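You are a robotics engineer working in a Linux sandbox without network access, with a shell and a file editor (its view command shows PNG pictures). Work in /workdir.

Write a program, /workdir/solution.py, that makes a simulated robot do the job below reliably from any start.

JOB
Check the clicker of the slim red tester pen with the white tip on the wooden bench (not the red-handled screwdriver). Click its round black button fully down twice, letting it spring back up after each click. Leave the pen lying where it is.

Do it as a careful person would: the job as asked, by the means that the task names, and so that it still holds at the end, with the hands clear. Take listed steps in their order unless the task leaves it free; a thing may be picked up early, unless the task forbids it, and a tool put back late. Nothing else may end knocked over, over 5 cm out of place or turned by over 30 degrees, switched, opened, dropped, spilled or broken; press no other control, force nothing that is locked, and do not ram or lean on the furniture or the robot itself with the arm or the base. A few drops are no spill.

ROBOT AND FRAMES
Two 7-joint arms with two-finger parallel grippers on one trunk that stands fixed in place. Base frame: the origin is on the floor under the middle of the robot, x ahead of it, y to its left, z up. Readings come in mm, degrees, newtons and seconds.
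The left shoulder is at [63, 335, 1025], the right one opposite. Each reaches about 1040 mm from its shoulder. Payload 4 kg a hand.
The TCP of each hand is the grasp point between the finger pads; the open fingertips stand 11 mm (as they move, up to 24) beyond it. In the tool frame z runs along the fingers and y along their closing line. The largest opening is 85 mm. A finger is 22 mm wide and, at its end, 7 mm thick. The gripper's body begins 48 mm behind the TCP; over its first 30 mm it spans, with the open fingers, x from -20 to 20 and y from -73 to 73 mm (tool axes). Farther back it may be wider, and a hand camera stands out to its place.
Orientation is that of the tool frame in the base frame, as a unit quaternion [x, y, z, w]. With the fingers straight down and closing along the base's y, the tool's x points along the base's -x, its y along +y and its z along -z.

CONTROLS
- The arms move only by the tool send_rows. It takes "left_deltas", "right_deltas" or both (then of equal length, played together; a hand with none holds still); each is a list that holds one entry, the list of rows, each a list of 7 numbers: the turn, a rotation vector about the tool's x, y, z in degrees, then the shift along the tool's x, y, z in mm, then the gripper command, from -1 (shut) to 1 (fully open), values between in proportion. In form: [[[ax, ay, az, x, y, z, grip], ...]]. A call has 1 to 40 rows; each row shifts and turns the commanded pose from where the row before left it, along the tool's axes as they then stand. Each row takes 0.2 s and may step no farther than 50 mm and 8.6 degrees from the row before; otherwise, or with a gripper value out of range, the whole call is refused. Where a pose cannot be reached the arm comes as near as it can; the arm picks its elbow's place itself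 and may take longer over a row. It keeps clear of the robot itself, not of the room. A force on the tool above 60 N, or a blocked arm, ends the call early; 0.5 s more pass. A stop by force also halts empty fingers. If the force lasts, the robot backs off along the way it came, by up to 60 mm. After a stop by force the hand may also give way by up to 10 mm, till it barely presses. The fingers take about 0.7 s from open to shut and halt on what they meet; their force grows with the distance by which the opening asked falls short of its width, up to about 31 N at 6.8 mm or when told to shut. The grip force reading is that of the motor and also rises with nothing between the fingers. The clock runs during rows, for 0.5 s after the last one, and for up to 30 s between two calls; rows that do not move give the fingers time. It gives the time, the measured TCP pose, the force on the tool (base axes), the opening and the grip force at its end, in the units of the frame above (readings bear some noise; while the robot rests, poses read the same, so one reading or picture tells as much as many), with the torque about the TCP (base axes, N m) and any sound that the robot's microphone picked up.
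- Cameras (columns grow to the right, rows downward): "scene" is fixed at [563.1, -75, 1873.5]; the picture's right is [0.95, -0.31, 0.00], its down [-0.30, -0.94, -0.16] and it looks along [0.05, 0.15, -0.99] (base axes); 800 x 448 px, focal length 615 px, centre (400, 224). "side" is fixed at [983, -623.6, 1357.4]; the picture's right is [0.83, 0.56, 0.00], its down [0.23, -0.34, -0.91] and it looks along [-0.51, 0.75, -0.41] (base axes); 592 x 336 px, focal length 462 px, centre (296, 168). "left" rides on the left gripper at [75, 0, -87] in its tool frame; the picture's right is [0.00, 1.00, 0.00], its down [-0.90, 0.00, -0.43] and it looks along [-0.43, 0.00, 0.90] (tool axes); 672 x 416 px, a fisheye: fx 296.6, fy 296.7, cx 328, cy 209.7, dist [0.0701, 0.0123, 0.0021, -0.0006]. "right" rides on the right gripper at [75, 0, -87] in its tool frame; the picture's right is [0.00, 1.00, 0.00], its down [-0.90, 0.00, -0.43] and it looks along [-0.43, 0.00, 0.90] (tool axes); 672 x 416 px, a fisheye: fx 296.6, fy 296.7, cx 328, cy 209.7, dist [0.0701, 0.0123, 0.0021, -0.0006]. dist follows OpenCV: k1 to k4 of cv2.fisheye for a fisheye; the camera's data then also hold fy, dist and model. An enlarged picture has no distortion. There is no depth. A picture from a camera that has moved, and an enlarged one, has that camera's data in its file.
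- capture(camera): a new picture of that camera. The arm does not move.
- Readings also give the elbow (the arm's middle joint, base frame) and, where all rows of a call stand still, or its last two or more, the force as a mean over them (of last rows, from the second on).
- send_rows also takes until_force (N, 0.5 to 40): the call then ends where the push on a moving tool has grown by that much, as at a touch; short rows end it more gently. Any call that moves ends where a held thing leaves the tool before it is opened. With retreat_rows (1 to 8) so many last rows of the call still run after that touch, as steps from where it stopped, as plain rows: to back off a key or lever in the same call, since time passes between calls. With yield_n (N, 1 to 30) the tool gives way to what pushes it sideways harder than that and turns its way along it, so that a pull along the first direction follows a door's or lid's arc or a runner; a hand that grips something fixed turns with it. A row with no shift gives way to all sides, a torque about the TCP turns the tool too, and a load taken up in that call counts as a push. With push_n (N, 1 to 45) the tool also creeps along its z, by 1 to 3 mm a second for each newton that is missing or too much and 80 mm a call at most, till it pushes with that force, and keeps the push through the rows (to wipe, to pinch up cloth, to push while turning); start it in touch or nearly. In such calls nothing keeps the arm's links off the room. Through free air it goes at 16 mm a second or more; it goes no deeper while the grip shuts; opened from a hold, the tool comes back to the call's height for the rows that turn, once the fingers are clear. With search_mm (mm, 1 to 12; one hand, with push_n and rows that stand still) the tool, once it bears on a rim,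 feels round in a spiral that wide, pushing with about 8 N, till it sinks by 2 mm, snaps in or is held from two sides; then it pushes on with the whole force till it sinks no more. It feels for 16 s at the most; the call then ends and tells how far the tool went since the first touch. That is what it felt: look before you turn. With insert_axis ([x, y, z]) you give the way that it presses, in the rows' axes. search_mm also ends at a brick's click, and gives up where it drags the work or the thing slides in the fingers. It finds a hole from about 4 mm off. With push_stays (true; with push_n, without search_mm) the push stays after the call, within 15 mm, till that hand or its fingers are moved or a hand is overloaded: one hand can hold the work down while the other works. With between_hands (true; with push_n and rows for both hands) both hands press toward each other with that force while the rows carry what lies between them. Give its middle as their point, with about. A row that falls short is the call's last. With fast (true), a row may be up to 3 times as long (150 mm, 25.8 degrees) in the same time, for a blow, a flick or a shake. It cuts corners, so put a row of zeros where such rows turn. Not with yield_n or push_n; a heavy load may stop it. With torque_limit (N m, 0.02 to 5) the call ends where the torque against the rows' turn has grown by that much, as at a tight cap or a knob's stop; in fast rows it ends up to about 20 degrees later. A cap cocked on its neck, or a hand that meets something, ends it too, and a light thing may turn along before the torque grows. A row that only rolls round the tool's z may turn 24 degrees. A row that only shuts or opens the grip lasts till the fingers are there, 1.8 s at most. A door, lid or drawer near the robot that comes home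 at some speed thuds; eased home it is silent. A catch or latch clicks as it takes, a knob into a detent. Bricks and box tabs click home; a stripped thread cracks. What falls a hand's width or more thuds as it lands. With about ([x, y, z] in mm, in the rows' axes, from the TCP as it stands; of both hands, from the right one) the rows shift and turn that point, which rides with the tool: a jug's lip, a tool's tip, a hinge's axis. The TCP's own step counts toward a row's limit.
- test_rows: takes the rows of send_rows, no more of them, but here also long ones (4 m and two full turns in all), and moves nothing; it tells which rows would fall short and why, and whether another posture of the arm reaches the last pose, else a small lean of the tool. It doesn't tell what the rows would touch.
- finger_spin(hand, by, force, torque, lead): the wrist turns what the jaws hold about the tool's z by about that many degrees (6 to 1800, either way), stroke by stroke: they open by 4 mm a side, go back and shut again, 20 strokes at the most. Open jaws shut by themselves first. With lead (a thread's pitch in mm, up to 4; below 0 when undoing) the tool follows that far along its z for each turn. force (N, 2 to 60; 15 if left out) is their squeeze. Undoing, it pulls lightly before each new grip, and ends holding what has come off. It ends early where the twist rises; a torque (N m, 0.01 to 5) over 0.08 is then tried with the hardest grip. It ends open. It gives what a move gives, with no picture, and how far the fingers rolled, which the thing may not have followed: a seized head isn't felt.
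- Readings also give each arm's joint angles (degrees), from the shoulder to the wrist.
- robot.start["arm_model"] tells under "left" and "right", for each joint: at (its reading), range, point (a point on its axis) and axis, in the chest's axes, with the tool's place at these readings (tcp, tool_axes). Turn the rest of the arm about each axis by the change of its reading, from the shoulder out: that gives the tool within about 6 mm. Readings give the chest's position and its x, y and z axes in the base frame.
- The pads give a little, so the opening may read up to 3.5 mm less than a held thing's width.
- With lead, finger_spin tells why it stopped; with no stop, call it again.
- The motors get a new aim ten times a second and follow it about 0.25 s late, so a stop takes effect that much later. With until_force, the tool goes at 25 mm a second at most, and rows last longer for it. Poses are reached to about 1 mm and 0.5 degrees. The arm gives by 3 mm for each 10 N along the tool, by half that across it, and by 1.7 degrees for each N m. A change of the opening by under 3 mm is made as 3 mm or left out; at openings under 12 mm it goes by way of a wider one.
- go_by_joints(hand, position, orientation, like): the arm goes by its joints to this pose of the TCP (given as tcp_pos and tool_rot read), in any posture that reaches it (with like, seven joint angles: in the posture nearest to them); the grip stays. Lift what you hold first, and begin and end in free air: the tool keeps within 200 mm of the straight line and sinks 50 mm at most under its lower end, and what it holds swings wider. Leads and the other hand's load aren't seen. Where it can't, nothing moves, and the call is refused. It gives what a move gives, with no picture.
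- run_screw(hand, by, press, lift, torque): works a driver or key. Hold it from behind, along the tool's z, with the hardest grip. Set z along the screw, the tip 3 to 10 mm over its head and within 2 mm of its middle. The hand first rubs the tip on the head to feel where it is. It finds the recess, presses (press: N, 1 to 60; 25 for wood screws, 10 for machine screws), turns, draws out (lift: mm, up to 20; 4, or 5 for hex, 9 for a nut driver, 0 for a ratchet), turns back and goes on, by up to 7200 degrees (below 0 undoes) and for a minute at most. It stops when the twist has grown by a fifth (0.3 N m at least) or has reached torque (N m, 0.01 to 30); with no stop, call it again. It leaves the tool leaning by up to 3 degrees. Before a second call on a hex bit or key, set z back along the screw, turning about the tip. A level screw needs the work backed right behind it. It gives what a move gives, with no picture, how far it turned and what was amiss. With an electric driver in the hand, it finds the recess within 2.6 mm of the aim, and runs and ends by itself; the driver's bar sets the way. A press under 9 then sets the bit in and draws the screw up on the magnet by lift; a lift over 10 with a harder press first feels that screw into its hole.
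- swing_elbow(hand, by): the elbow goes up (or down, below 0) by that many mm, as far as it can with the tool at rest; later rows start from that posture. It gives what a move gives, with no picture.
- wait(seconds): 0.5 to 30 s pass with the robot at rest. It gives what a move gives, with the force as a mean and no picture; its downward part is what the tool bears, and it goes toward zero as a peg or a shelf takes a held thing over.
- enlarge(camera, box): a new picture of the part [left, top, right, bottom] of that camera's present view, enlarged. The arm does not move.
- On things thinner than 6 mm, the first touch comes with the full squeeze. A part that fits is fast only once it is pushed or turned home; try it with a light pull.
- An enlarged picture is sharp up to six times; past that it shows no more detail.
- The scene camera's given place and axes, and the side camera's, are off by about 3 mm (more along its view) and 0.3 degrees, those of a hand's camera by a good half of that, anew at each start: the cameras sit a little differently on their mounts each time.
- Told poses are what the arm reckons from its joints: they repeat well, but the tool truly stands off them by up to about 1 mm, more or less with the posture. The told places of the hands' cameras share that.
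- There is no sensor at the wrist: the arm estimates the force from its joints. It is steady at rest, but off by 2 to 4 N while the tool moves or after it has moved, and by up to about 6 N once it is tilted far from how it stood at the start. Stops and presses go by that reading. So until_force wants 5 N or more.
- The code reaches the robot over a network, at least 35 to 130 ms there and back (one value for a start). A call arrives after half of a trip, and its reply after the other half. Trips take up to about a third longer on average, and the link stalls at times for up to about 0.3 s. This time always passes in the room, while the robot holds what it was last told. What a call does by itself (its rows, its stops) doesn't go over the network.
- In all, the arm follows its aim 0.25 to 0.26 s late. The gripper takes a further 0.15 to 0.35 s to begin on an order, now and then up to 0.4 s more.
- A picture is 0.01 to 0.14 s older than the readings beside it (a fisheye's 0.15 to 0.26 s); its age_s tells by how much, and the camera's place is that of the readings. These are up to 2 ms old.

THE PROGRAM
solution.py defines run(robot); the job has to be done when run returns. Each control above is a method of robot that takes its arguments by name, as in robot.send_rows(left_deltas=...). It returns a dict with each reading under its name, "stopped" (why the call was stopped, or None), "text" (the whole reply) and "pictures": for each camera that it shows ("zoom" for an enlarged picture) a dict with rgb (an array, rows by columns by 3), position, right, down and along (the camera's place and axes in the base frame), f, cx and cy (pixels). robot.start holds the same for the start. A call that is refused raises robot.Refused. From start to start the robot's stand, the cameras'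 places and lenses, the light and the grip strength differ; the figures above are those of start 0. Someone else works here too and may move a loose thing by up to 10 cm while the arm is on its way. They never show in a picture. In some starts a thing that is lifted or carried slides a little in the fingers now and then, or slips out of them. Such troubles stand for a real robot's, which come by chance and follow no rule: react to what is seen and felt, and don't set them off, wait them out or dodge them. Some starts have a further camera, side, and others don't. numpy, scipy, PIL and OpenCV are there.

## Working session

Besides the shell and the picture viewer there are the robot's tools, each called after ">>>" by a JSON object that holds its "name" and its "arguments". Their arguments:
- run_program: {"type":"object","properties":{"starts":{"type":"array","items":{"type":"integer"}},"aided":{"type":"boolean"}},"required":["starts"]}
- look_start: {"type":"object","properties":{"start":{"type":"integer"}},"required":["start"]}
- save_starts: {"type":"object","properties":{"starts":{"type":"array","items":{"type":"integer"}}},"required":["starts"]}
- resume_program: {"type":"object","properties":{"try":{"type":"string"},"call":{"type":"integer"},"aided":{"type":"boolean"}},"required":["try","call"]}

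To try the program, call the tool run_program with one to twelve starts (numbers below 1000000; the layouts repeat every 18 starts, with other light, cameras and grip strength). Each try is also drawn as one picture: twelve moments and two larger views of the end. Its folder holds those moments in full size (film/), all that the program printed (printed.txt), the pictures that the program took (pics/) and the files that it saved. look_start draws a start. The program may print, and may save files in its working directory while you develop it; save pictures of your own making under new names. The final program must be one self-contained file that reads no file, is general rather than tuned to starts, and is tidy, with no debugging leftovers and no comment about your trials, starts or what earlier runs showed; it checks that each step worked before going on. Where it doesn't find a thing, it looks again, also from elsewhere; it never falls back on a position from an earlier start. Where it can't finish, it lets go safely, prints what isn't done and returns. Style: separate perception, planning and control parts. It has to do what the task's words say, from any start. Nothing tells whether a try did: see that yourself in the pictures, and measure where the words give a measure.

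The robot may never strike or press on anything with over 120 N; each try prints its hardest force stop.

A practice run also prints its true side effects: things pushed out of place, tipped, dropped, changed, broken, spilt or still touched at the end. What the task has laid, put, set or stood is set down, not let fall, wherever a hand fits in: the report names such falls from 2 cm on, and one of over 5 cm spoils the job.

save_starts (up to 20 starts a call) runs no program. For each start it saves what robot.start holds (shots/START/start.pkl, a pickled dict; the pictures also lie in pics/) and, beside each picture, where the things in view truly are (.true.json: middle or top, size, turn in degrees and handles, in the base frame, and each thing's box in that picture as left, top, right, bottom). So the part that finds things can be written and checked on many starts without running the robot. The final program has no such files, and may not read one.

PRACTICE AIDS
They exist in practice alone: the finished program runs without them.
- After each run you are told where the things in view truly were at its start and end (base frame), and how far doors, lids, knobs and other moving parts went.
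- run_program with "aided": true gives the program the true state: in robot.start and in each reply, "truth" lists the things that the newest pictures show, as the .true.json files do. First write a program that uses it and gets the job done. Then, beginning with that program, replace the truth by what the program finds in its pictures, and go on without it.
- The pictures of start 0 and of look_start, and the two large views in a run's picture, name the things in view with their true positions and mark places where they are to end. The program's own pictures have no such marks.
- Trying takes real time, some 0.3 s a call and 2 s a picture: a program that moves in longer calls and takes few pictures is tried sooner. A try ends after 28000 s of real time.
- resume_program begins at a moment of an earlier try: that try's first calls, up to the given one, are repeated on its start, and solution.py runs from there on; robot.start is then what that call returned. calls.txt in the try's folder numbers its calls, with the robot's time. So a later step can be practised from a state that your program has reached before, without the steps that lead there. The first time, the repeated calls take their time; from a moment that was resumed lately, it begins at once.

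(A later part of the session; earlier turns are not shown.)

>>> {"name": "run_program", "arguments": {"starts": [0], "aided": true}}

```text
start 0: the program crashed; ended at 12 s after 16 calls; force stops 0; side effects: none; picture: runs/004_start0/film.png
truly, at the start (base frame, mm): volt stick button middle [851.0, -30.0, 906.0], slid to -0.0 (shut 0.0, open 4.0); pipe bender lever middle [346.0, 338.0, 935.0], turned to 0.0 degrees (shut 0.0, open 100.0); green pipe rag middle [608.0, 283.0, 882.0], its own corners [[471.0, 301.0, 881.0], [592.0, 146.0, 881.0], [736.0, 277.0, 881.0], [634.0, 411.0, 881.0]], 96% lying open
truly, at the end (base frame, mm): volt stick button middle [851.0, -30.0, 906.0], slid to -0.0 (shut 0.0, open 4.0); volt stick middle [895.0, 1.0, 890.0], turned 35.0 degrees; socket tester middle [757.0, 92.0, 886.0], turned -45.0 degrees; cable detector button middle [976.0, -116.0, 917.0], slid to -0.0 (shut 0.0, open 4.0); cable detector middle [990.0, -99.0, 895.0], turned -40.0 degrees; lever connector middle [932.0, 206.0, 889.0], turned -47.0 degrees; lever connector middle [914.0, 227.0, 889.0], turned -41.0 degrees; single steel back box middle [1054.0, 134.0, 897.0], turned -35.0 degrees; pipe bender lever middle [346.0, 338.0, 935.0], turned to 0.0 degrees (shut 0.0, open 100.0); lever connector middle [895.0, 249.0, 889.0], turned -36.0 degrees; lever connector middle [869.0, 261.0, 889.0], turned -51.0 degrees; lever connector middle [964.0, 241.0, 889.0], turned -41.0 degrees; lever connector middle [940.0, 257.0, 889.0], turned -46.0 degrees; grey parts tray middle [933.0, 269.0, 900.0], turned -44.0 degrees; red screwdriver middle [1117.0, -212.0, 894.0], turned 50.0 degrees; lever connector middle [928.0,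 283.0, 889.0], turned -46.0 degrees
truly, parts that move: volt stick button slides from 0 (shut) to 4 (open) mm: -0 at the start, -0 to -0 on the way, -0 at the end; pipe bender lever turns from 0 (shut) to 100 (open) degrees: 0 at the start, 0 to 0 on the way, 0 at the end; cable detector button slides from 0 (shut) to 4 (open) mm: -0 at the start, -0 to -0 on the way, -0 at the end
.5, 148.2]
left_elbow: [83.1, 322.1, 1445.1]
right_tcp_pos: [734.5, -72.6, 1065.4]
right_tool_rot: [0.938, 0.175, 0.295, -0.056]
right_contact_force: [-0.7, -2.8, 1.0]
right_ft_torque: [0.33, -0.04, 0.16]
right_width: 0.0
right_grasp_force: 24.7
right_joint angles: [175.6, -39.9, 133.2, 67.2, 40.4, 50.7, -22.0]
right_elbow: [326.8, -335.0, 1350.9]
right joints allow a turn about the tool's z of: [150.0, -210.0]
chest position: [-0.0, 0.0, 1024.6]
chest axes: [[1.0, 0.0001, 0.0], [-0.0001, 1.0, 0.0], [0.0, 0.0, 1.0]]
[815.83877092 -91.53710859 984.96898986] [815.6, -93.0, 984.5] [0.938, 0.173, 0.295, -0.051] [175.4, -54.3, 130.2, 57.2, 50.3, 49.5, -19.8] [-0.8, -2.0, 0.9] 0.0
{'position': array([ 825.9,  -87.7, 1099.8]), 'right': array([ 0.3537, -0.9353,  0.0047]), 'down': array([-0.9224, -0.3496, -0.164 ]), 'along': array([ 0.155 ,  0.0536, -0.9864]), 'f': 835.6, 'cx': 335.8, 'cy': 396.3, 'age_s': 0.198}
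[783.81694683  -7.42645064 984.96898986] [793.6, -32.3, 985.5] [0.937, 0.173, 0.298, -0.056] [175.2, -68.7, 92.7, 58.3, 90.3, 69.5, -35.8] [-0.8, -3.2, 1.9] 0.0
{'position': array([ 803.3,  -28. , 1100.8]), 'right': array([ 0.3566, -0.9342, -0.0021]), 'down': array([-0.9205, -0.351 , -0.1717]), 'along': array([ 0.1597,  0.0632, -0.9852]), 'f': 835.6, 'cx': 335.8, 'cy': 396.3, 'age_s': 0.19}
[809.17348754 -45.92379916 954.96898986] [808.8, -46.4, 954.9] [0.938, 0.17, 0.297, -0.051] [174.4, -71.2, 94.1, 57.9, 91.5, 67.4, -35.1] [-0.7, -1.6, 1.7] 0.0
{'position': array([ 819.1,  -41.2, 1070.2]), 'right': array([ 0.3483, -0.9374,  0.0049]), 'down': array([-0.9241, -0.3443, -0.166 ]), 'along': array([ 0.1573,  0.0534, -0.9861]), 'f': 835.6, 'cx': 335.8, 'cy': 396.3, 'age_s': 0.179}
[846.55600219 -31.69187734 942.96898986] [817.2, -43.5, 952.6] [0.938, 0.17, 0.297, -0.054] [175.4, -71.8, 94.1, 55.5, 91.4, 67.0, -33.5] [-0.9, -1.6, 2.4] 0.0
{'position': array([ 827.6,  -39.3, 1067.9]), 'right': array([ 0.3486, -0.9373, -0.0013]), 'down': array([-0.9239, -0.3434, -0.1688]), 'along': array([ 0.1577,  0.06  , -0.9857]), 'f': 835.6, 'cx': 335.8, 'cy': 396.3, 'age_s': 0.185}
Traceback (most recent call last):
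  File "solution.py", line 34, in run
    tr=[t['now'] for t in r.get('truth',[]) if t['name'].startswith('volt')]
        ~^^^^^^^
KeyError: 'now'
```

```bash
cd /workdir; ls runs/004_start0/pics; python3 -c "
from PIL import Image
import glob
fs=sorted(f for f in glob.glob('runs/004_start0/pics/*.png') if '000_' not in f)
fs=[fs[i] for i in (0,1,2,3,4,5)]
im=Image.new('RGB',(672*2,416*3))
for k,f in enumerate(fs): im.paste(Image.open(f),(k%2*672,k//2*416))
im.save('dev/z.png')"
```

```text
000_left.json
000_left.png
000_right.json
000_right.png
000_scene.json
000_scene.png
000_side.json
000_side.png
006_right.json
006_right.png
007_zoom.json
007_zoom.png
009_right.json
009_right.png
010_zoom.json
010_zoom.png
012_right.json
012_right.png
013_zoom.json
013_zoom.png
015_right.json
015_right.png
017_zoom.json
017_zoom.png
```

View /workdir/dev/z.png

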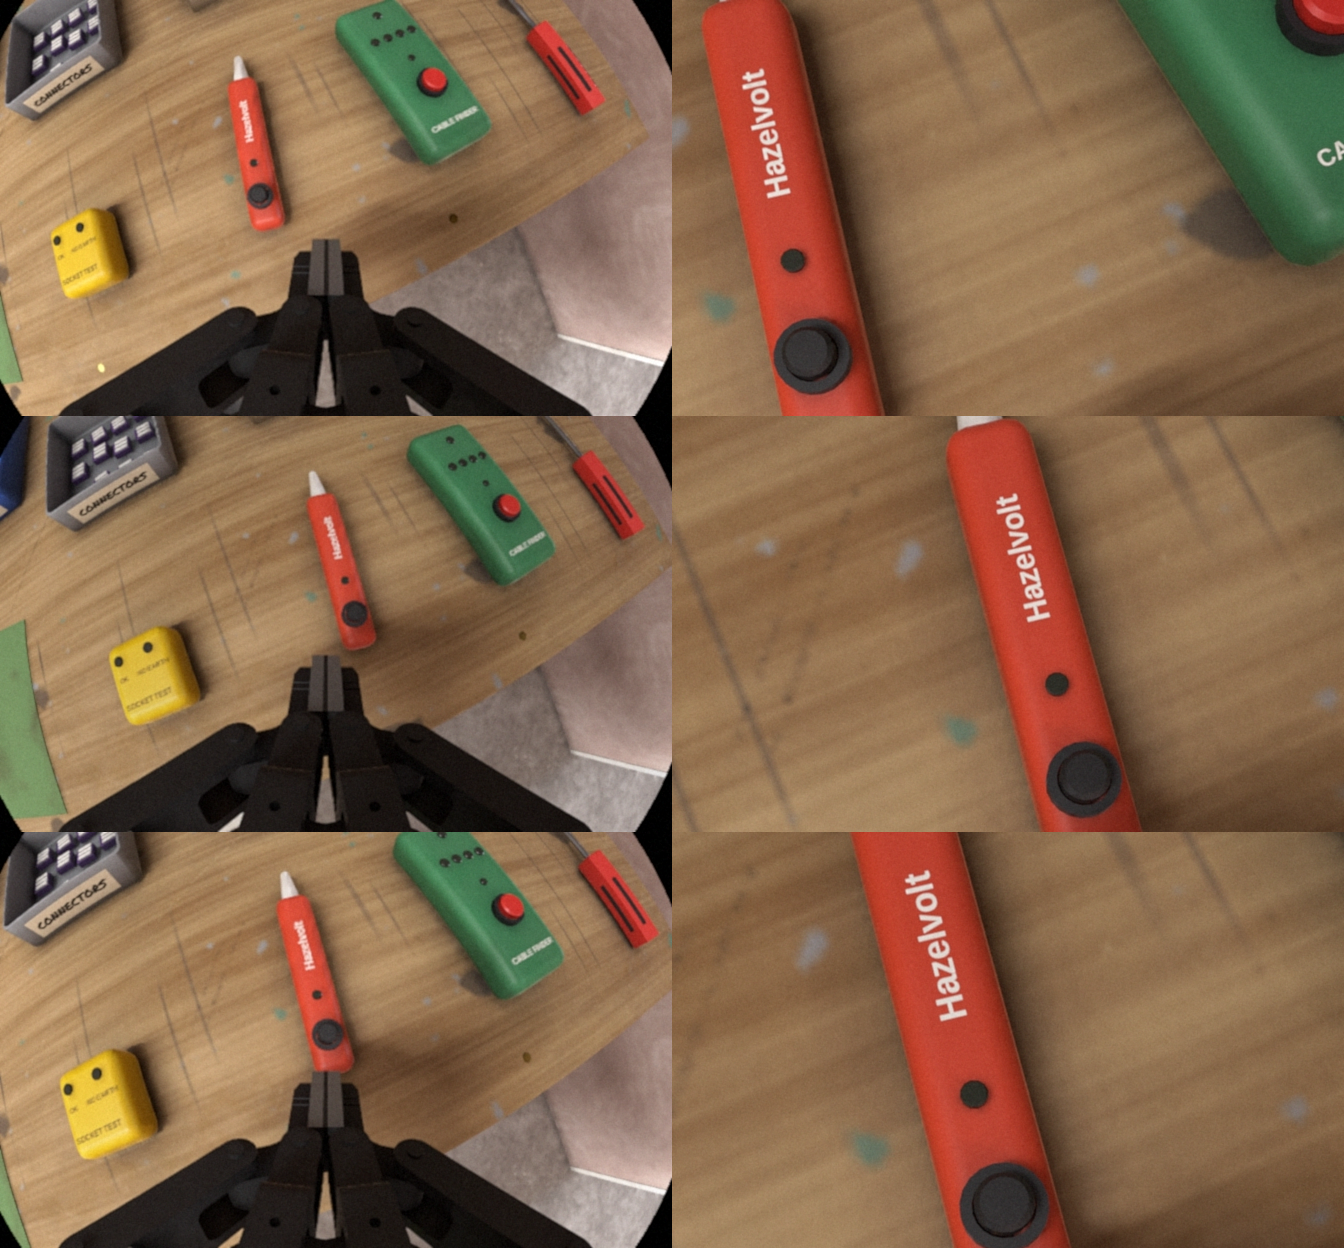

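```bash
cd /workdir; cat > solution.py <<'EOF'
import numpy as np
from scipy.spatial.transform import Rotation as R
UP=np.array([0,0,1.])
def pose(r): return np.array(r['right_tcp_pos']), R.from_quat(r['right_tool_rot'])
def rows_to(p0,R0,p1,R1,grip,step=40,turn=8):
    rv=(R0.inv()*R1).as_rotvec(degrees=True)
    n=int(max(1,np.ceil(np.linalg.norm(p1-p0)/step),np.ceil(np.linalg.norm(rv)/turn)))
    rows=[];Rk=R0
    for k in range(n):
        rows.append([*map(float,rv/n),*map(float,Rk.inv().apply((p1-p0)/n)),grip]);Rk=Rk*R.from_rotvec(rv/n,degrees=True)
    return rows
def extra(r): return [l for l in r['text'].split('\n') if not l.startswith(('left_','chest','right_','clock','right joints'))]
def run(robot):
    s=robot.start
    B=np.array([t for t in s['truth'] if t['name']=='volt stick button'][0]['handles'][0])
    sh=np.array([63,-330,1025.]);h=B-sh;h[2]=0;h/=np.linalg.norm(h)
    th=np.radians(35)
    z=np.sin(th)*h-np.cos(th)*UP;x=np.cos(th)*h+np.sin(th)*UP;y=np.cross(z,x)
    Rt=R.from_matrix(np.c_[x,y,z]);edge=Rt.apply([-11,0,24])
    r=robot.send_rows(right_deltas=[[[0,0,0,0,0,0,-1]]])
    tgt=B-edge-120*h+130*UP
    r=robot.go_by_joints(hand='right',position=tgt.tolist(),orientation=Rt.as_quat().tolist(),like=[21,35,0,70,0,45,0])
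    print(r['clock'],tgt,r['right_tcp_pos'],r['right_tool_rot'],r['right_joint angles'],extra(r))
    for off in [(-50,45,50),(-50,-45,50),(-40,0,20),(0,0,8)]:
        tgt=B-edge+off[0]*h+off[1]*y+off[2]*UP
        r=robot.send_rows(right_deltas=[rows_to(*pose(r),tgt,Rt,-1)]);print(tgt,r['right_tcp_pos'],r['right_tool_rot'],r['right_joint angles'],r['right_contact_force'],r['right_width'],extra(r))
        c=robot.enlarge(camera='right',box=[246,170,406,270])
    d=Rt.inv().apply(-UP)
    for k,st in enumerate([4]+[1]*14+[-2]*8):
        r=robot.send_rows(right_deltas=[[[0,0,0,*map(float,d*st),-1]]+[[0,0,0,0,0,0,-1]]*2])
        p,Rm=pose(r)
        tr=[t.get('now',t['centre']) for t in r.get('truth',[]) if t['name'].startswith('volt')]
        print(k,np.round(p+Rm.apply([-11,0,24])-B,1),r['right_contact_force'],r['right_mean force'],tr,r['stopped'],extra(r))
        if k in(3,8,14,22):
            robot.enlarge(camera='side',box=[410,260,490,305])
    r=robot.send_rows(right_deltas=[[[0,0,0,*map(float,-d*30),-1]]]);print(extra(r))
EOF
```

```text
(no output)
```

>>> {"name": "run_program", "arguments": {"starts": [0], "aided": true}}

```text
start 0: the program ran to its end; ended at 43 s after 38 calls; force stops 0; side effects: none; picture: runs/005_start0/film.png
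truly, at the start (base frame, mm): volt stick button middle [851.0, -30.0, 906.0], slid to -0.0 (shut 0.0, open 4.0); pipe bender lever middle [346.0, 338.0, 935.0], turned to 0.0 degrees (shut 0.0, open 100.0); green pipe rag middle [608.0, 283.0, 882.0], its own corners [[471.0, 301.0, 881.0], [592.0, 146.0, 881.0], [736.0, 277.0, 881.0], [634.0, 411.0, 881.0]], 96% lying open
truly, at the end (base frame, mm): volt stick button middle [850.0, -30.0, 906.0], slid to -0.0 (shut 0.0, open 4.0); volt stick middle [894.0, 1.0, 890.0], turned 35.0 degrees; cable detector button middle [976.0, -116.0, 917.0], slid to -0.0 (shut 0.0, open 4.0); socket tester middle [757.0, 92.0, 886.0], turned -45.0 degrees; cable detector middle [990.0, -99.0, 895.0], turned -40.0 degrees; lever connector middle [932.0, 206.0, 889.0], turned -47.0 degrees; single steel back box middle [1054.0, 134.0, 897.0], turned -35.0 degrees; lever connector middle [914.0, 227.0, 889.0], turned -41.0 degrees; lever connector middle [895.0, 249.0, 889.0], turned -36.0 degrees; lever connector middle [869.0, 261.0, 889.0], turned -51.0 degrees; pipe bender lever middle [346.0, 338.0, 935.0], turned to 0.0 degrees (shut 0.0, open 100.0); lever connector middle [964.0, 241.0, 889.0], turned -41.0 degrees; lever connector middle [940.0, 257.0, 889.0], turned -46.0 degrees; grey parts tray middle [933.0, 269.0, 900.0], turned -44.0 degrees; red screwdriver middle [1117.0, -212.0, 894.0], turned 50.0 degrees; lever connector middle [928.0, 283.0, 889.0], turned -46.0 degrees
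truly, parts that move: volt stick button slides from 0 (shut) to 4 (open) mm: -0 at the start, -0 to 4 on the way, -0 at the end; pipe bender lever turns from 0 (shut) to 100 (open) degrees: 0 at the start, 0 to 0 on the way, 0 at the end; cable detector button slides from 0 (shut) to 4 (open) mm: -0 at the start, -0 to -0 on the way, -0 at the end
.1, 0.5] 0.0 []
[809.17348754 -45.92379916 954.96898986] [809.2, -46.0, 953.4] [0.938, 0.171, 0.296, -0.055] [21.1, 49.9, 1.1, 56.4, -1.6, 38.6, 1.0] [-0.1, -1.3, 1.2] 0.0 []
[846.55600219 -31.69187734 942.96898986] [847.1, -32.2, 944.1] [0.938, 0.171, 0.296, -0.054] [21.1, 57.3, 1.4, 42.6, -1.7, 45.0, 0.8] [-1.5, -2.8, 0.5] 0.0 []
0 [ 0.6 -0.3  5.4] [-1.5, -2.7, 2.5] [-1.56, -2.67, 2.38] [-0.0, [895.0, 1.0, 890.0]] None []
1 [ 0.4 -0.4  4.3] [-1.4, -2.5, 2.6] [-1.37, -2.57, 2.53] [-0.0, [895.0, 1.0, 890.0]] None []
2 [ 0.5 -0.3  3.2] [-1.2, -2.8, 2.5] [-1.22, -2.83, 2.55] [-0.0, [895.0, 1.0, 890.0]] None []
3 [ 0.5 -0.2  2. ] [-0.9, -3.1, 3.1] [-0.94, -3.06, 3.02] [-0.0, [895.0, 1.0, 890.0]] None []
4 [ 0.4 -0.3  0.9] [-0.8, -2.7, 2.9] [-0.78, -2.73, 2.97] [-0.0, [895.0, 1.0, 890.0]] None []
5 [-0.4 -0.4 -0.4] [0.0, -2.8, 2.6] [-0.57, -2.61, 3.26] [0.9, [895.0, 1.0, 890.0]] None []
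6 [-0.5 -0.3 -0.9] [0.2, -2.6, 3.0] [0.22, -2.63, 2.96] [1.4, [895.0, 1.0, 890.0]] None []
7 [-0.3 -0.1 -2.1] [-0.2, -2.3, 3.8] [-0.31, -2.36, 3.74] [2.8, [895.0, 1.0, 890.0]] None ['heard: click']
8 [-0.3 -0.1 -2.6] [0.0, -2.2, 4.1] [-0.1, -2.2, 4.06] [3.2, [894.0, 1.0, 890.0]] None []
9 [-0.2 -0.2 -3.4] [-0.3, -2.3, 4.9] [-0.29, -2.22, 4.84] [4.0, [894.0, 1.0, 890.0]] None []
10 [-0.2 -0.2 -3.3] [-0.5, -2.4, 5.5] [-0.6, -2.35, 5.59] [4.0, [894.0, 1.0, 890.0]] None []
11 [-0.1 -0.2 -3.4] [-0.8, -2.5, 6.3] [-0.9, -2.47, 6.39] [4.0, [895.0, 1.0, 890.0]] None []
12 [-0.1 -0.2 -3.4] [-1.2, -2.6, 7.2] [-1.23, -2.59, 7.19] [4.0, [895.0, 1.0, 890.0]] None []
13 [-0.  -0.2 -3.5] [-1.5, -2.7, 8.0] [-1.57, -2.74, 8.02] [4.0, [895.0, 1.0, 890.0]] None []
14 [ 0.1 -0.  -3.5] [-1.8, -2.8, 8.8] [-1.94, -2.88, 8.84] [4.0, [895.0, 1.0, 890.0]] None []
15 [ 0.2 -0.1 -3.4] [-1.2, -2.6, 7.3] [-1.13, -2.55, 7.28] [4.0, [895.0, 1.0, 890.0]] None []
16 [ 0.1 -0.  -3.4] [-0.5, -2.3, 5.7] [-0.49, -2.29, 5.69] [4.0, [895.0, 1.0, 890.0]] None []
17 [-0.3  0.1 -2.9] [-0.2, -2.4, 4.4] [-0.06, -2.27, 4.51] [3.5, [895.0, 1.0, 890.0]] None []
18 [-0.4 -0.  -1.6] [-0.7, -2.1, 3.1] [-0.44, -1.97, 3.21] [2.1, [895.0, 1.0, 890.0]] None []
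19 [-0.7 -0.1  0.2] [-0.5, -2.1, 1.9] [-0.32, -2.0, 2.09] [0.4, [894.0, 1.0, 890.0]] None []
20 [-0.5 -0.1  2.8] [-0.5, -1.4, 0.6] [-0.32, -1.6, 0.67] [-0.0, [894.0, 1.0, 890.0]] None []
21 [-0.6 -0.3  3.8] [-0.1, -1.4, 1.2] [-0.12, -1.44, 1.25] [-0.0, [894.0, 1.0, 890.0]] None []
22 [-0.6 -0.3  5.8] [-0.5, -1.8, 0.8] [-0.51, -1.72, 0.8] [-0.0, [894.0, 1.0, 890.0]] None []
[]
```

```bash
cd /workdir; head -5 runs/005_start0/printed.txt; ls runs/005_start0/pics | grep png; python3 -c "
from PIL import Image
import glob
fs=sorted(f for f in glob.glob('runs/005_start0/pics/*.png') if '000_' not in f)
fs=[fs[i] for i in (2,3,4,5,6,7)]
im=Image.new('RGB',(672*2,416*3))
for k,f in enumerate(fs): im.paste(Image.open(f),(k%2*672,k//2*416))
im=im.point(lambda v:int(255*(v/255)**0.7))
im.save('dev/z.png')"
```

```text
9.1 [ 734.40845825  -74.3876428  1064.96898986] [734.8, -74.7, 1064.3] [0.938, 0.173, 0.296, -0.056] [20.9, 33.8, 0.8, 66.5, -1.3, 44.6, 1.1] []
[815.83877092 -91.53710859 984.96898986] [815.6, -91.7, 985.4] [0.938, 0.174, 0.295, -0.052] [16.2, 47.3, -0.7, 55.8, -2.7, 42.1, 5.9] [-0.3, -2.8, 1.1] 0.0 []
[783.81694683  -7.42645064 984.96898986] [783.9, -7.1, 986.0] [0.938, 0.171, 0.297, -0.054] [26.4, 47.2, 3.5, 55.9, -0.4, 42.0, -3.9] [-0.4, -3.1, 0.5] 0.0 []
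[809.17348754 -45.92379916 954.96898986] [809.2, -46.0, 953.4] [0.938, 0.171, 0.296, -0.055] [21.1, 49.9, 1.1, 56.4, -1.6, 38.6, 1.0] [-0.1, -1.3, 1.2] 0.0 []
[846.55600219 -31.69187734 942.96898986] [847.1, -32.2, 944.1] [0.938, 0.171, 0.296, -0.054] [21.1, 57.3, 1.4, 42.6, -1.7, 45.0, 0.8] [-1.5, -2.8, 0.5] 0.0 []
000_left.png
000_right.png
000_scene.png
000_side.png
005_zoom.png
007_zoom.png
009_zoom.png
012_zoom.png
017_zoom.png
025_zoom.png
033_zoom.png
043_zoom.png
```

View /workdir/dev/z.png

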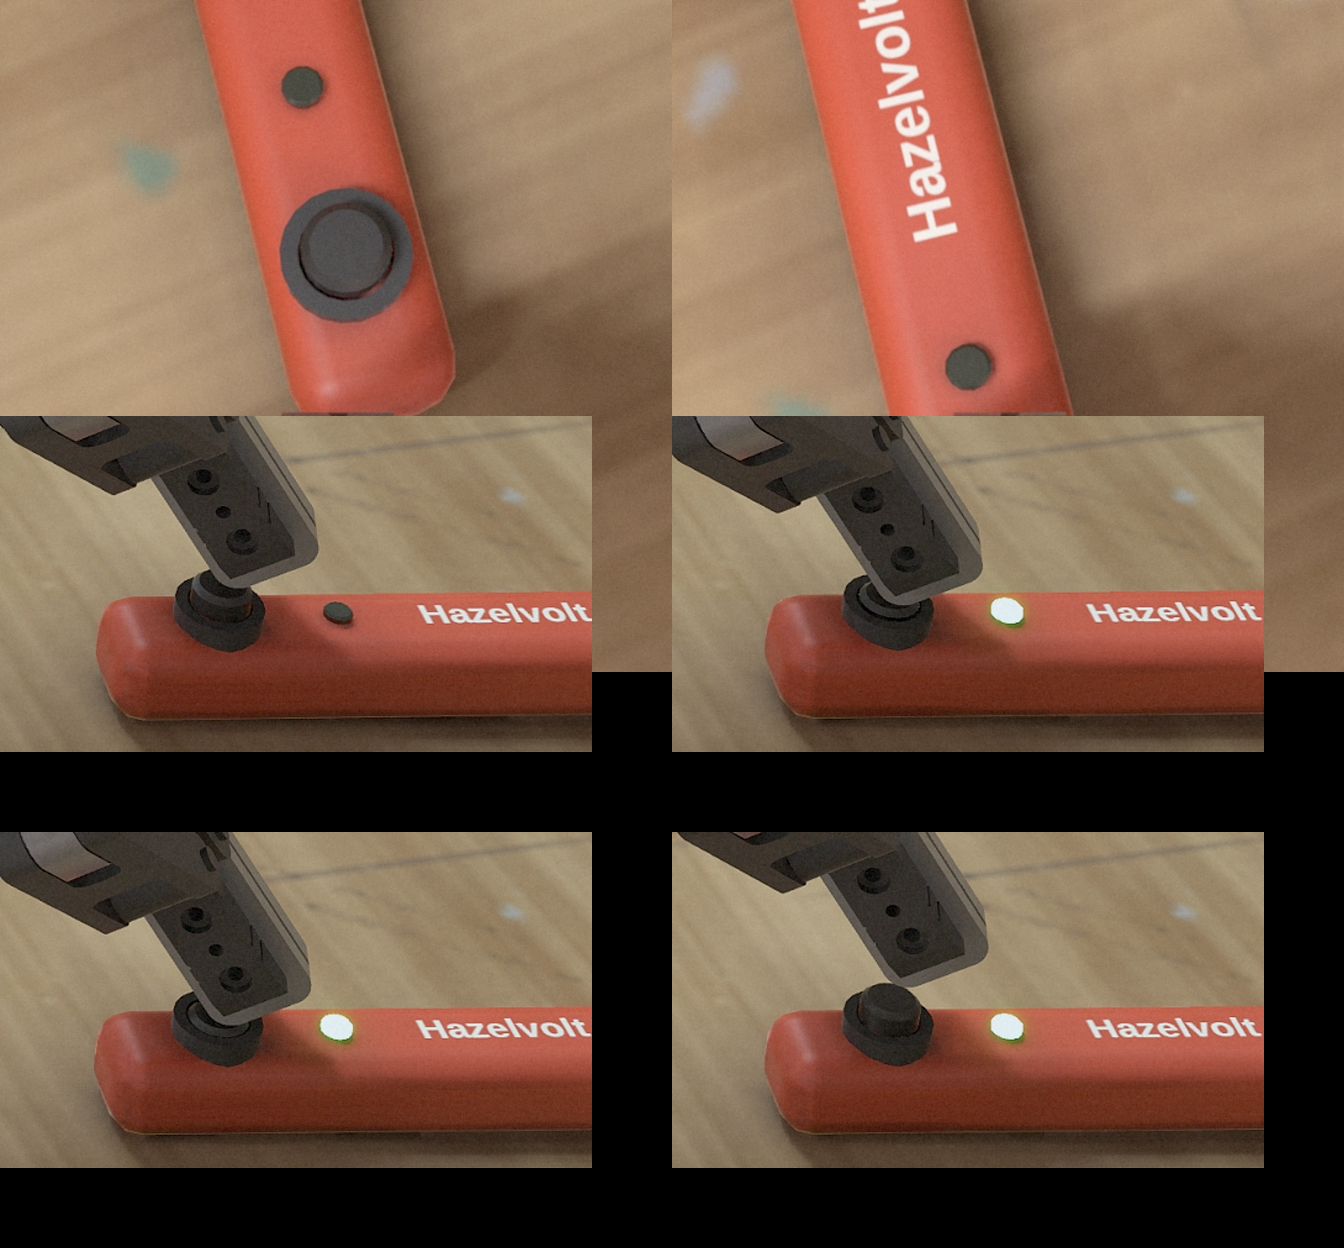

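View /workdir/runs/005_start0/film.png

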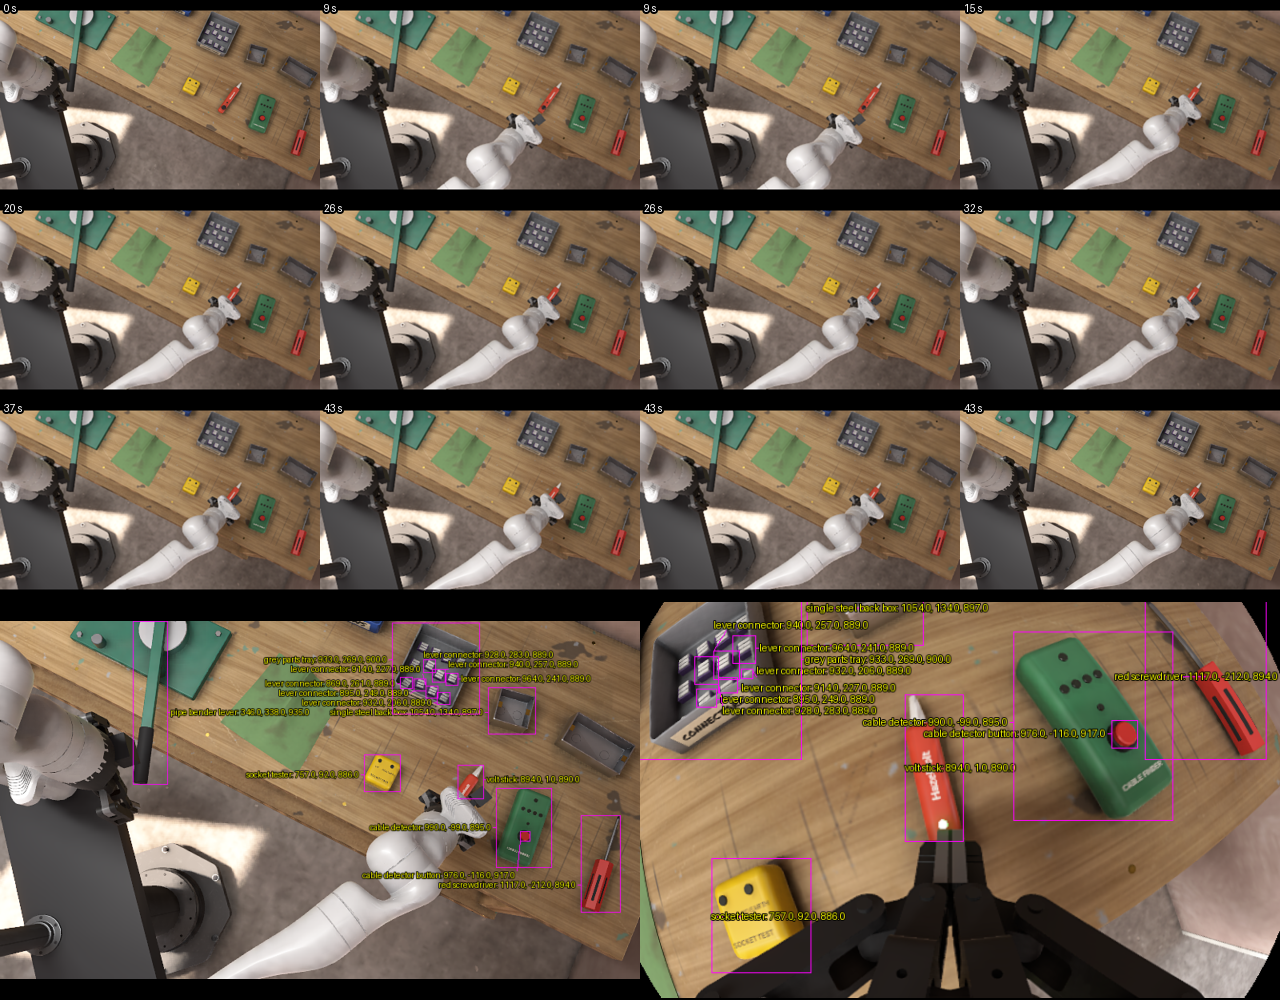

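```bash
cd /workdir; python3 - <<'EOF'
s=open('solution.py').read()
i=s.index("    for off in [(-50")
s=s[:i]+'''    robot.send_rows(right_deltas=[rows_to(*pose(r),B-edge+20*UP,Rt,-1)])
    r=robot.capture(camera='right')
    r=robot.wait(seconds=0.5)
    d=Rt.inv().apply(-UP)
    def tr(r,n): return [t for t in r['truth'] if t['name']==n][0]
    for k,off in enumerate([(0,0),(0,0),(2,0),(-2,0),(4,0),(-4,0),(6,0),(-6,0),(8,0),(-8,0),(-10,0),(0,4),(0,-4),(0,7),(0,-7),(0,10),(0,-10)]):
        B=np.array(tr(r,'volt stick button')['handles'][0])
        tgt=B-edge+off[0]*h+off[1]*y+8*UP
        r=robot.send_rows(right_deltas=[rows_to(*pose(r),tgt,Rt,-1)+[[0,0,0,0,0,0,-1]]*2])
        p,Rm=pose(r);a=p+Rm.apply([-11,0,24])-B;f0=np.array(r['right_contact_force'])
        t0=r['clock']
        r=robot.send_rows(right_deltas=[[[0,0,0,*map(float,d*2),-1]]*14],until_force=8)
        p,Rm=pose(r);b=p+Rm.apply([-11,0,24])-B
        print(off,np.round([a@h,a@y,a[2]],1),np.round([b@h,b@y,b[2]],1),np.round(r['right_contact_force']-f0,1),tr(r,'volt stick button')['now'],round(r['clock']-t0,1),r['stopped'],extra(r) if k<2 else 'click' in r['text'])
        r=robot.send_rows(right_deltas=[[[0,0,0,*map(float,-d*5),-1]]*4])
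        print('      ',tr(r,'volt stick')['centre'],tr(r,'volt stick')['yaw'],extra(r))
'''
open('solution.py','w').write(s)
EOF
```

```text
(no output)
```

>>> {"name": "run_program", "arguments": {"starts": [0], "aided": true}}

```text
start 0: the program ran to its end; ended at 105 s after 56 calls; force stops 0; side effects: none; picture: runs/006_start0/film.png
truly, at the start (base frame, mm): volt stick button middle [851.0, -30.0, 906.0], slid to -0.0 (shut 0.0, open 4.0); pipe bender lever middle [346.0, 338.0, 935.0], turned to 0.0 degrees (shut 0.0, open 100.0); green pipe rag middle [608.0, 283.0, 882.0], its own corners [[471.0, 301.0, 881.0], [592.0, 146.0, 881.0], [736.0, 277.0, 881.0], [634.0, 411.0, 881.0]], 96% lying open
truly, at the end (base frame, mm): volt stick button middle [843.0, -20.0, 906.0], slid to -0.0 (shut 0.0, open 4.0); volt stick middle [890.0, 5.0, 890.0], turned 28.0 degrees; socket tester middle [757.0, 92.0, 886.0], turned -45.0 degrees; cable detector button middle [976.0, -116.0, 917.0], slid to -0.0 (shut 0.0, open 4.0); cable detector middle [990.0, -99.0, 895.0], turned -40.0 degrees; lever connector middle [932.0, 206.0, 889.0], turned -47.0 degrees; lever connector middle [914.0, 227.0, 889.0], turned -41.0 degrees; lever connector middle [895.0, 249.0, 889.0], turned -36.0 degrees; single steel back box middle [1054.0, 134.0, 897.0], turned -35.0 degrees; lever connector middle [869.0, 261.0, 889.0], turned -51.0 degrees; lever connector middle [964.0, 241.0, 889.0], turned -41.0 degrees; lever connector middle [940.0, 257.0, 889.0], turned -46.0 degrees; grey parts tray middle [933.0, 269.0, 900.0], turned -44.0 degrees; pipe bender lever middle [346.0, 338.0, 935.0], turned to 0.0 degrees (shut 0.0, open 100.0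); lever connector middle [928.0, 283.0, 889.0], turned -46.0 degrees; lever connector middle [900.0, 295.0, 889.0], turned -46.0 degrees
truly, parts that move: volt stick button slides from 0 (shut) to 4 (open) mm: -0 at the start, -0 to 3.9 on the way, -0 at the end; pipe bender lever turns from 0 (shut) to 100 (open) degrees: 0 at the start, 0 to 0 on the way, 0 at the end; cable detector button slides from 0 (shut) to 4 (open) mm: -0 at the start, -0 to -0 on the way, -0 at the end
 -3.6] [-1.5 -0.4  2.1] 3.0 3.1 stopped in row 13 (right hand): the force on the tool changed by as much as was asked; the commanded pose now lies on the row's line, as far along as the tool got True
       [894.0, -1.0, 890.0] 35.0 []
(8, 0) [7.3 0.3 6.8] [ 8.   0.5 -8.4] [-0.3  1.2  2.4] -0.0 3.2 stopped in row 13 (right hand): the force on the tool changed by as much as was asked; the commanded pose now lies on the row's line, as far along as the tool got False
       [889.0, -3.0, 890.0] 34.0 []
(-8, 0) [-7.1  0.1  7.9] [-7.3 -0.5 -4.6] [-2.2 -0.4  0.7] 3.1 3.0 stopped in row 12 (right hand): the force on the tool changed by as much as was asked; the commanded pose now lies on the row's line, as far along as the tool got True
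       [891.0, -2.0, 890.0] 34.0 []
(-10, 0) [-9.2 -0.   7.6] [-8.9  0.1 -6.4] [-0.8 -0.3  1.7] 2.6 3.1 stopped in row 13 (right hand): the force on the tool changed by as much as was asked; the commanded pose now lies on the row's line, as far along as the tool got True
       [893.0, -1.0, 890.0] 34.0 []
(0, 4) [0.  4.6 7.6] [ 1.  5. -3.] [ 0.9 -0.6  1.8] 3.4 2.9 stopped in row 12 (right hand): the force on the tool changed by as much as was asked; the commanded pose now lies on the row's line, as far along as the tool got True
       [892.0, 0.0, 890.0] 34.0 []
(0, -4) [ 0.4 -3.5  7.9] [ 1.3 -3.8 -2.9] [0.  0.4 2.3] 3.4 2.9 stopped in row 12 (right hand): the force on the tool changed by as much as was asked; the commanded pose now lies on the row's line, as far along as the tool got True
       [892.0, 0.0, 890.0] 34.0 []
(0, 7) [0.1 6.9 7.8] [ 1.2  6.5 -3.2] [-0.6  0.2  2.1] 3.4 3.0 stopped in row 12 (right hand): the force on the tool changed by as much as was asked; the commanded pose now lies on the row's line, as far along as the tool got True
       [892.0, 0.0, 890.0] 34.0 []
(0, -7) [ 0.6 -6.6  7.6] [ 1.6 -8.  -3.9] [0.  0.7 2. ] 3.9 3.2 stopped in row 13 (right hand): the force on the tool changed by as much as was asked; the commanded pose now lies on the row's line, as far along as the tool got True
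       [893.0, -2.0, 890.0] 35.0 []
(0, 10) [-0.9  9.   7.5] [ 0.  10.  -3.4] [1.2 0.  1.5] 3.8 3.0 stopped in row 13 (right hand): the force on the tool changed by as much as was asked; the commanded pose now lies on the row's line, as far along as the tool got True
       [889.0, 10.0, 890.0] 24.0 []
(0, -10) [ -0.3 -10.    8.2] [  0.8 -10.4 -15.4] [-0.6  1.2  4.5] -0.0 3.3 None True
       [890.0, 5.0, 890.0] 28.0 []
```

```bash
cd /workdir; sed 's/stopped in row \([0-9]*\).*got/row\1/' runs/006_start0/printed.txt | cut -c1-300; grep -m1 -o "got.*" runs/006_start0/printed.txt
```

```text
9.1 [ 734.40845825  -74.3876428  1064.96898986] [734.8, -74.7, 1064.3] [0.938, 0.173, 0.296, -0.056] [20.9, 33.8, 0.8, 66.5, -1.3, 44.6, 1.1] []
(0, 0) [-0.3  0.3  7.5] [ 0.2  0.2 -3.2] [-0.8  0.2  4. ] 3.7 2.7 row11"]
       [895.0, 1.0, 890.0] 35.0 []
(0, 0) [-0.9  0.5  8.3] [ 0.5 -0.2 -2.9] [-0.4 -0.1  2.6] 3.5 2.8 row12"]
       [895.0, 1.0, 890.0] 35.0 []
(2, 0) [1.4 0.  8.4] [ 3.3 -0.1 -2.7] [0.6 1.3 2.8] 3.3 3.0 row12 True
       [895.0, 0.0, 890.0] 35.0 []
(-2, 0) [-2.5  0.5  8.1] [-1.3  0.5 -2.7] [0.2 0.1 4.4] 3.2 2.6 row10 True
       [895.0, 1.0, 890.0] 35.0 []
(4, 0) [4.5 0.5 8.2] [ 4.8  0.5 -3.2] [0.7 0.3 3.4] 3.7 2.6 row11 True
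       [895.0, 0.0, 890.0] 35.0 []
(-4, 0) [-3.2  0.3  9. ] [-2.7 -0.1 -3.2] [-1.4 -1.6  2.4] 3.6 2.8 row11 True
       [895.0, 0.0, 890.0] 35.0 []
(6, 0) [ 5.1 -0.2  7.4] [ 6.9 -0.5 -2.8] [ 0.7 -0.4  1.6] 3.3 3.0 row12 True
       [892.0, -1.0, 890.0] 35.0 []
(-6, 0) [-6.5  0.   8.6] [-5.7 -0.  -3.6] [-1.5 -0.4  2.1] 3.0 3.1 row13 True
       [894.0, -1.0, 890.0] 35.0 []
(8, 0) [7.3 0.3 6.8] [ 8.   0.5 -8.4] [-0.3  1.2  2.4] -0.0 3.2 row13 False
       [889.0, -3.0, 890.0] 34.0 []
(-8, 0) [-7.1  0.1  7.9] [-7.3 -0.5 -4.6] [-2.2 -0.4  0.7] 3.1 3.0 row12 True
       [891.0, -2.0, 890.0] 34.0 []
(-10, 0) [-9.2 -0.   7.6] [-8.9  0.1 -6.4] [-0.8 -0.3  1.7] 2.6 3.1 row13 True
       [893.0, -1.0, 890.0] 34.0 []
(0, 4) [0.  4.6 7.6] [ 1.  5. -3.] [ 0.9 -0.6  1.8] 3.4 2.9 row12 True
       [892.0, 0.0, 890.0] 34.0 []
(0, -4) [ 0.4 -3.5  7.9] [ 1.3 -3.8 -2.9] [0.  0.4 2.3] 3.4 2.9 row12 True
       [892.0, 0.0, 890.0] 34.0 []
(0, 7) [0.1 6.9 7.8] [ 1.2  6.5 -3.2] [-0.6  0.2  2.1] 3.4 3.0 row12 True
       [892.0, 0.0, 890.0] 34.0 []
(0, -7) [ 0.6 -6.6  7.6] [ 1.6 -8.  -3.9] [0.  0.7 2. ] 3.9 3.2 row13 True
       [893.0, -2.0, 890.0] 35.0 []
(0, 10) [-0.9  9.   7.5] [ 0.  10.  -3.4] [1.2 0.  1.5] 3.8 3.0 row13 True
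       [889.0, 10.0, 890.0] 24.0 []
(0, -10) [ -0.3 -10.    8.2] [  0.8 -10.4 -15.4] [-0.6  1.2  4.5] -0.0 3.3 None True
       [890.0, 5.0, 890.0] 28.0 []
got ['heard: click', "stopped in row 11 (right hand): the force on the tool changed by as much as was asked; the commanded pose now lies on the row's line, as far along as the tool got"]
```

```bash
cd /workdir; cat > dev/mount.py <<'EOF'
import pickle,numpy as np,cv2
from PIL import Image
crops=[]
for i in range(18):
    s=pickle.load(open(f'shots/{i}/start.pkl','rb'))
    p=s['pictures']['right']
    g=cv2.cvtColor(p['rgb'],cv2.COLOR_RGB2GRAY).astype(np.float32)
    if i==0: T=g[250:330,160:230].copy();T2=g[250:330,420:495].copy()
    out=[]
    for t,(x,y) in((T,(160,250)),(T2,(420,250))):
        m=cv2.matchTemplate(cv2.resize(g[y-15:y+95,x-15:x+t.shape[1]+15],None,fx=4,fy=4),cv2.resize(t,None,fx=4,fy=4),cv2.TM_CCOEFF_NORMED)
        _,v,_,l=cv2.minMaxLoc(m);out.append((l[0]/4-15,l[1]/4-15,round(v,2)))
    print(i,out,p['cx'],p['cy'],p['f'],s['right_width'])
EOF
python3 dev/mount.py
```

```text
0 [(0.0, 0.0, 1.0), (0.0, 0.0, 1.0)] 328.0 209.7 296.6 85.3
1 [(4.5, -8.0, 0.92), (-11.0, -15.0, 0.59)] 328.0 209.7 296.6 85.2
2 [(5.25, -1.0, 0.92), (-11.0, -5.0, 0.56)] 328.0 209.7 296.6 85.1
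3 [(3.0, -5.5, 0.9), (6.0, -5.5, 0.7)] 328.0 209.7 296.6 85.3
4 [(13.0, -1.75, 0.9), (-3.0, -4.5, 0.54)] 328.0 209.7 296.6 85.1
5 [(7.25, -4.25, 0.93), (-5.5, -9.25, 0.58)] 328.0 209.7 296.6 85.2
6 [(4.0, -5.0, 0.97), (-2.25, -7.0, 0.75)] 328.0 209.7 296.6 85.1
7 [(8.25, -1.75, 0.95), (-2.5, -8.25, 0.7)] 328.0 209.7 296.6 85.2
8 [(6.5, -7.75, 0.91), (0.5, -12.25, 0.72)] 328.0 209.7 296.6 85.1
9 [(3.5, 3.0, 0.95), (-12.0, -14.25, 0.63)] 328.0 209.7 296.6 85.1
10 [(7.75, -4.75, 0.89), (0.5, -5.0, 0.73)] 328.0 209.7 296.6 85.0
11 [(0.25, -4.25, 0.96), (-4.25, -4.25, 0.8)] 328.0 209.7 296.6 85.2
12 [(7.75, -6.5, 0.94), (-9.25, -15.0, 0.85)] 328.0 209.7 296.6 85.2
13 [(12.25, -2.25, 0.93), (3.75, -6.75, 0.71)] 328.0 209.7 296.6 85.0
14 [(6.0, -3.0, 0.97), (3.0, -8.0, 0.89)] 328.0 209.7 296.6 85.1
15 [(5.0, -0.25, 0.95), (-3.0, -2.25, 0.66)] 328.0 209.7 296.6 85.2
16 [(5.75, -3.5, 0.95), (-7.25, -7.5, 0.91)] 328.0 209.7 296.6 85.3
17 [(7.25, -0.25, 0.91), (-15.0, -12.5, 0.51)] 328.0 209.7 296.6 85.1
```

>>> {"name": "save_starts", "arguments": {"starts": [18,19,20,21,22,23,24,25,26,27,28,29,30,31,32,33,34,35,36,37]}}

```text
shots/18: start.pkl, pics/000_scene.true.json, pics/000_right.true.json, pics/000_left.true.json, pics/000_side.true.json
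shots/19: start.pkl, pics/000_scene.true.json, pics/000_right.true.json, pics/000_left.true.json, pics/000_side.true.json
shots/20: start.pkl, pics/000_scene.true.json, pics/000_right.true.json, pics/000_left.true.json, pics/000_side.true.json
shots/21: start.pkl, pics/000_scene.true.json, pics/000_right.true.json, pics/000_left.true.json, pics/000_side.true.json
shots/22: start.pkl, pics/000_scene.true.json, pics/000_right.true.json, pics/000_left.true.json, pics/000_side.true.json
shots/23: start.pkl, pics/000_scene.true.json, pics/000_right.true.json, pics/000_left.true.json, pics/000_side.true.json
shots/24: start.pkl, pics/000_scene.true.json, pics/000_right.true.json, pics/000_left.true.json, pics/000_side.true.json
shots/25: start.pkl, pics/000_scene.true.json, pics/000_right.true.json, pics/000_left.true.json, pics/000_side.true.json
shots/26: start.pkl, pics/000_scene.true.json, pics/000_right.true.json, pics/000_left.true.json, pics/000_side.true.json
shots/27: start.pkl, pics/000_scene.true.json, pics/000_right.true.json, pics/000_left.true.json, pics/000_side.true.json
shots/28: start.pkl, pics/000_scene.true.json, pics/000_right.true.json, pics/000_left.true.json, pics/000_side.true.json
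shots/29: start.pkl, pics/000_scene.true.json, pics/000_right.true.json, pics/000_left.true.json, pics/000_side.true.json
shots/30: start.pkl, pics/000_scene.true.json, pics/000_right.true.json, pics/000_left.true.json, pics/000_side.true.json
shots/31: start.pkl, pics/000_scene.true.json, pics/000_right.true.json, pics/000_left.true.json, pics/000_side.true.json
shots/32: start.pkl, pics/000_scene.true.json, pics/000_right.true.json, pics/000_left.true.json, pics/000_side.true.json
shots/33: start.pkl, pics/000_scene.true.json, pics/000_right.true.json, pics/000_left.true.json, pics/000_side.true.json
shots/34: start.pkl, pics/000_scene.true.json, pics/000_right.true.json, pics/000_left.true.json, pics/000_side.true.json
shots/35: start.pkl, pics/000_scene.true.json, pics/000_right.true.json, pics/000_left.true.json, pics/000_side.true.json
shots/36: start.pkl, pics/000_scene.true.json, pics/000_right.true.json, pics/000_left.true.json, pics/000_side.true.json
shots/37: start.pkl, pics/000_scene.true.json, pics/000_right.true.json, pics/000_left.true.json, pics/000_side.true.json
```

>>> {"name": "save_starts", "arguments": {"starts": [38,39,40,41,42,43,44,45,46,47,48,49,50,51,52,53,54,55,56,57]}}

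```text
shots/38: start.pkl, pics/000_scene.true.json, pics/000_right.true.json, pics/000_left.true.json, pics/000_side.true.json
shots/39: start.pkl, pics/000_scene.true.json, pics/000_right.true.json, pics/000_left.true.json, pics/000_side.true.json
shots/40: start.pkl, pics/000_scene.true.json, pics/000_right.true.json, pics/000_left.true.json, pics/000_side.true.json
shots/41: start.pkl, pics/000_scene.true.json, pics/000_right.true.json, pics/000_left.true.json, pics/000_side.true.json
shots/42: start.pkl, pics/000_scene.true.json, pics/000_right.true.json, pics/000_left.true.json, pics/000_side.true.json
shots/43: start.pkl, pics/000_scene.true.json, pics/000_right.true.json, pics/000_left.true.json, pics/000_side.true.json
shots/44: start.pkl, pics/000_scene.true.json, pics/000_right.true.json, pics/000_left.true.json, pics/000_side.true.json
shots/45: start.pkl, pics/000_scene.true.json, pics/000_right.true.json, pics/000_left.true.json, pics/000_side.true.json
shots/46: start.pkl, pics/000_scene.true.json, pics/000_right.true.json, pics/000_left.true.json, pics/000_side.true.json
shots/47: start.pkl, pics/000_scene.true.json, pics/000_right.true.json, pics/000_left.true.json, pics/000_side.true.json
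shots/48: start.pkl, pics/000_scene.true.json, pics/000_right.true.json, pics/000_left.true.json, pics/000_side.true.json
shots/49: start.pkl, pics/000_scene.true.json, pics/000_right.true.json, pics/000_left.true.json, pics/000_side.true.json
shots/50: start.pkl, pics/000_scene.true.json, pics/000_right.true.json, pics/000_left.true.json, pics/000_side.true.json
shots/51: start.pkl, pics/000_scene.true.json, pics/000_right.true.json, pics/000_left.true.json, pics/000_side.true.json
shots/52: start.pkl, pics/000_scene.true.json, pics/000_right.true.json, pics/000_left.true.json, pics/000_side.true.json
shots/53: start.pkl, pics/000_scene.true.json, pics/000_right.true.json, pics/000_left.true.json, pics/000_side.true.json
shots/54: start.pkl, pics/000_scene.true.json, pics/000_right.true.json, pics/000_left.true.json, pics/000_side.true.json
shots/55: start.pkl, pics/000_scene.true.json, pics/000_right.true.json, pics/000_left.true.json, pics/000_side.true.json
shots/56: start.pkl, pics/000_scene.true.json, pics/000_right.true.json, pics/000_left.true.json, pics/000_side.true.json
shots/57: start.pkl, pics/000_scene.true.json, pics/000_right.true.json, pics/000_left.true.json, pics/000_side.true.json
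```

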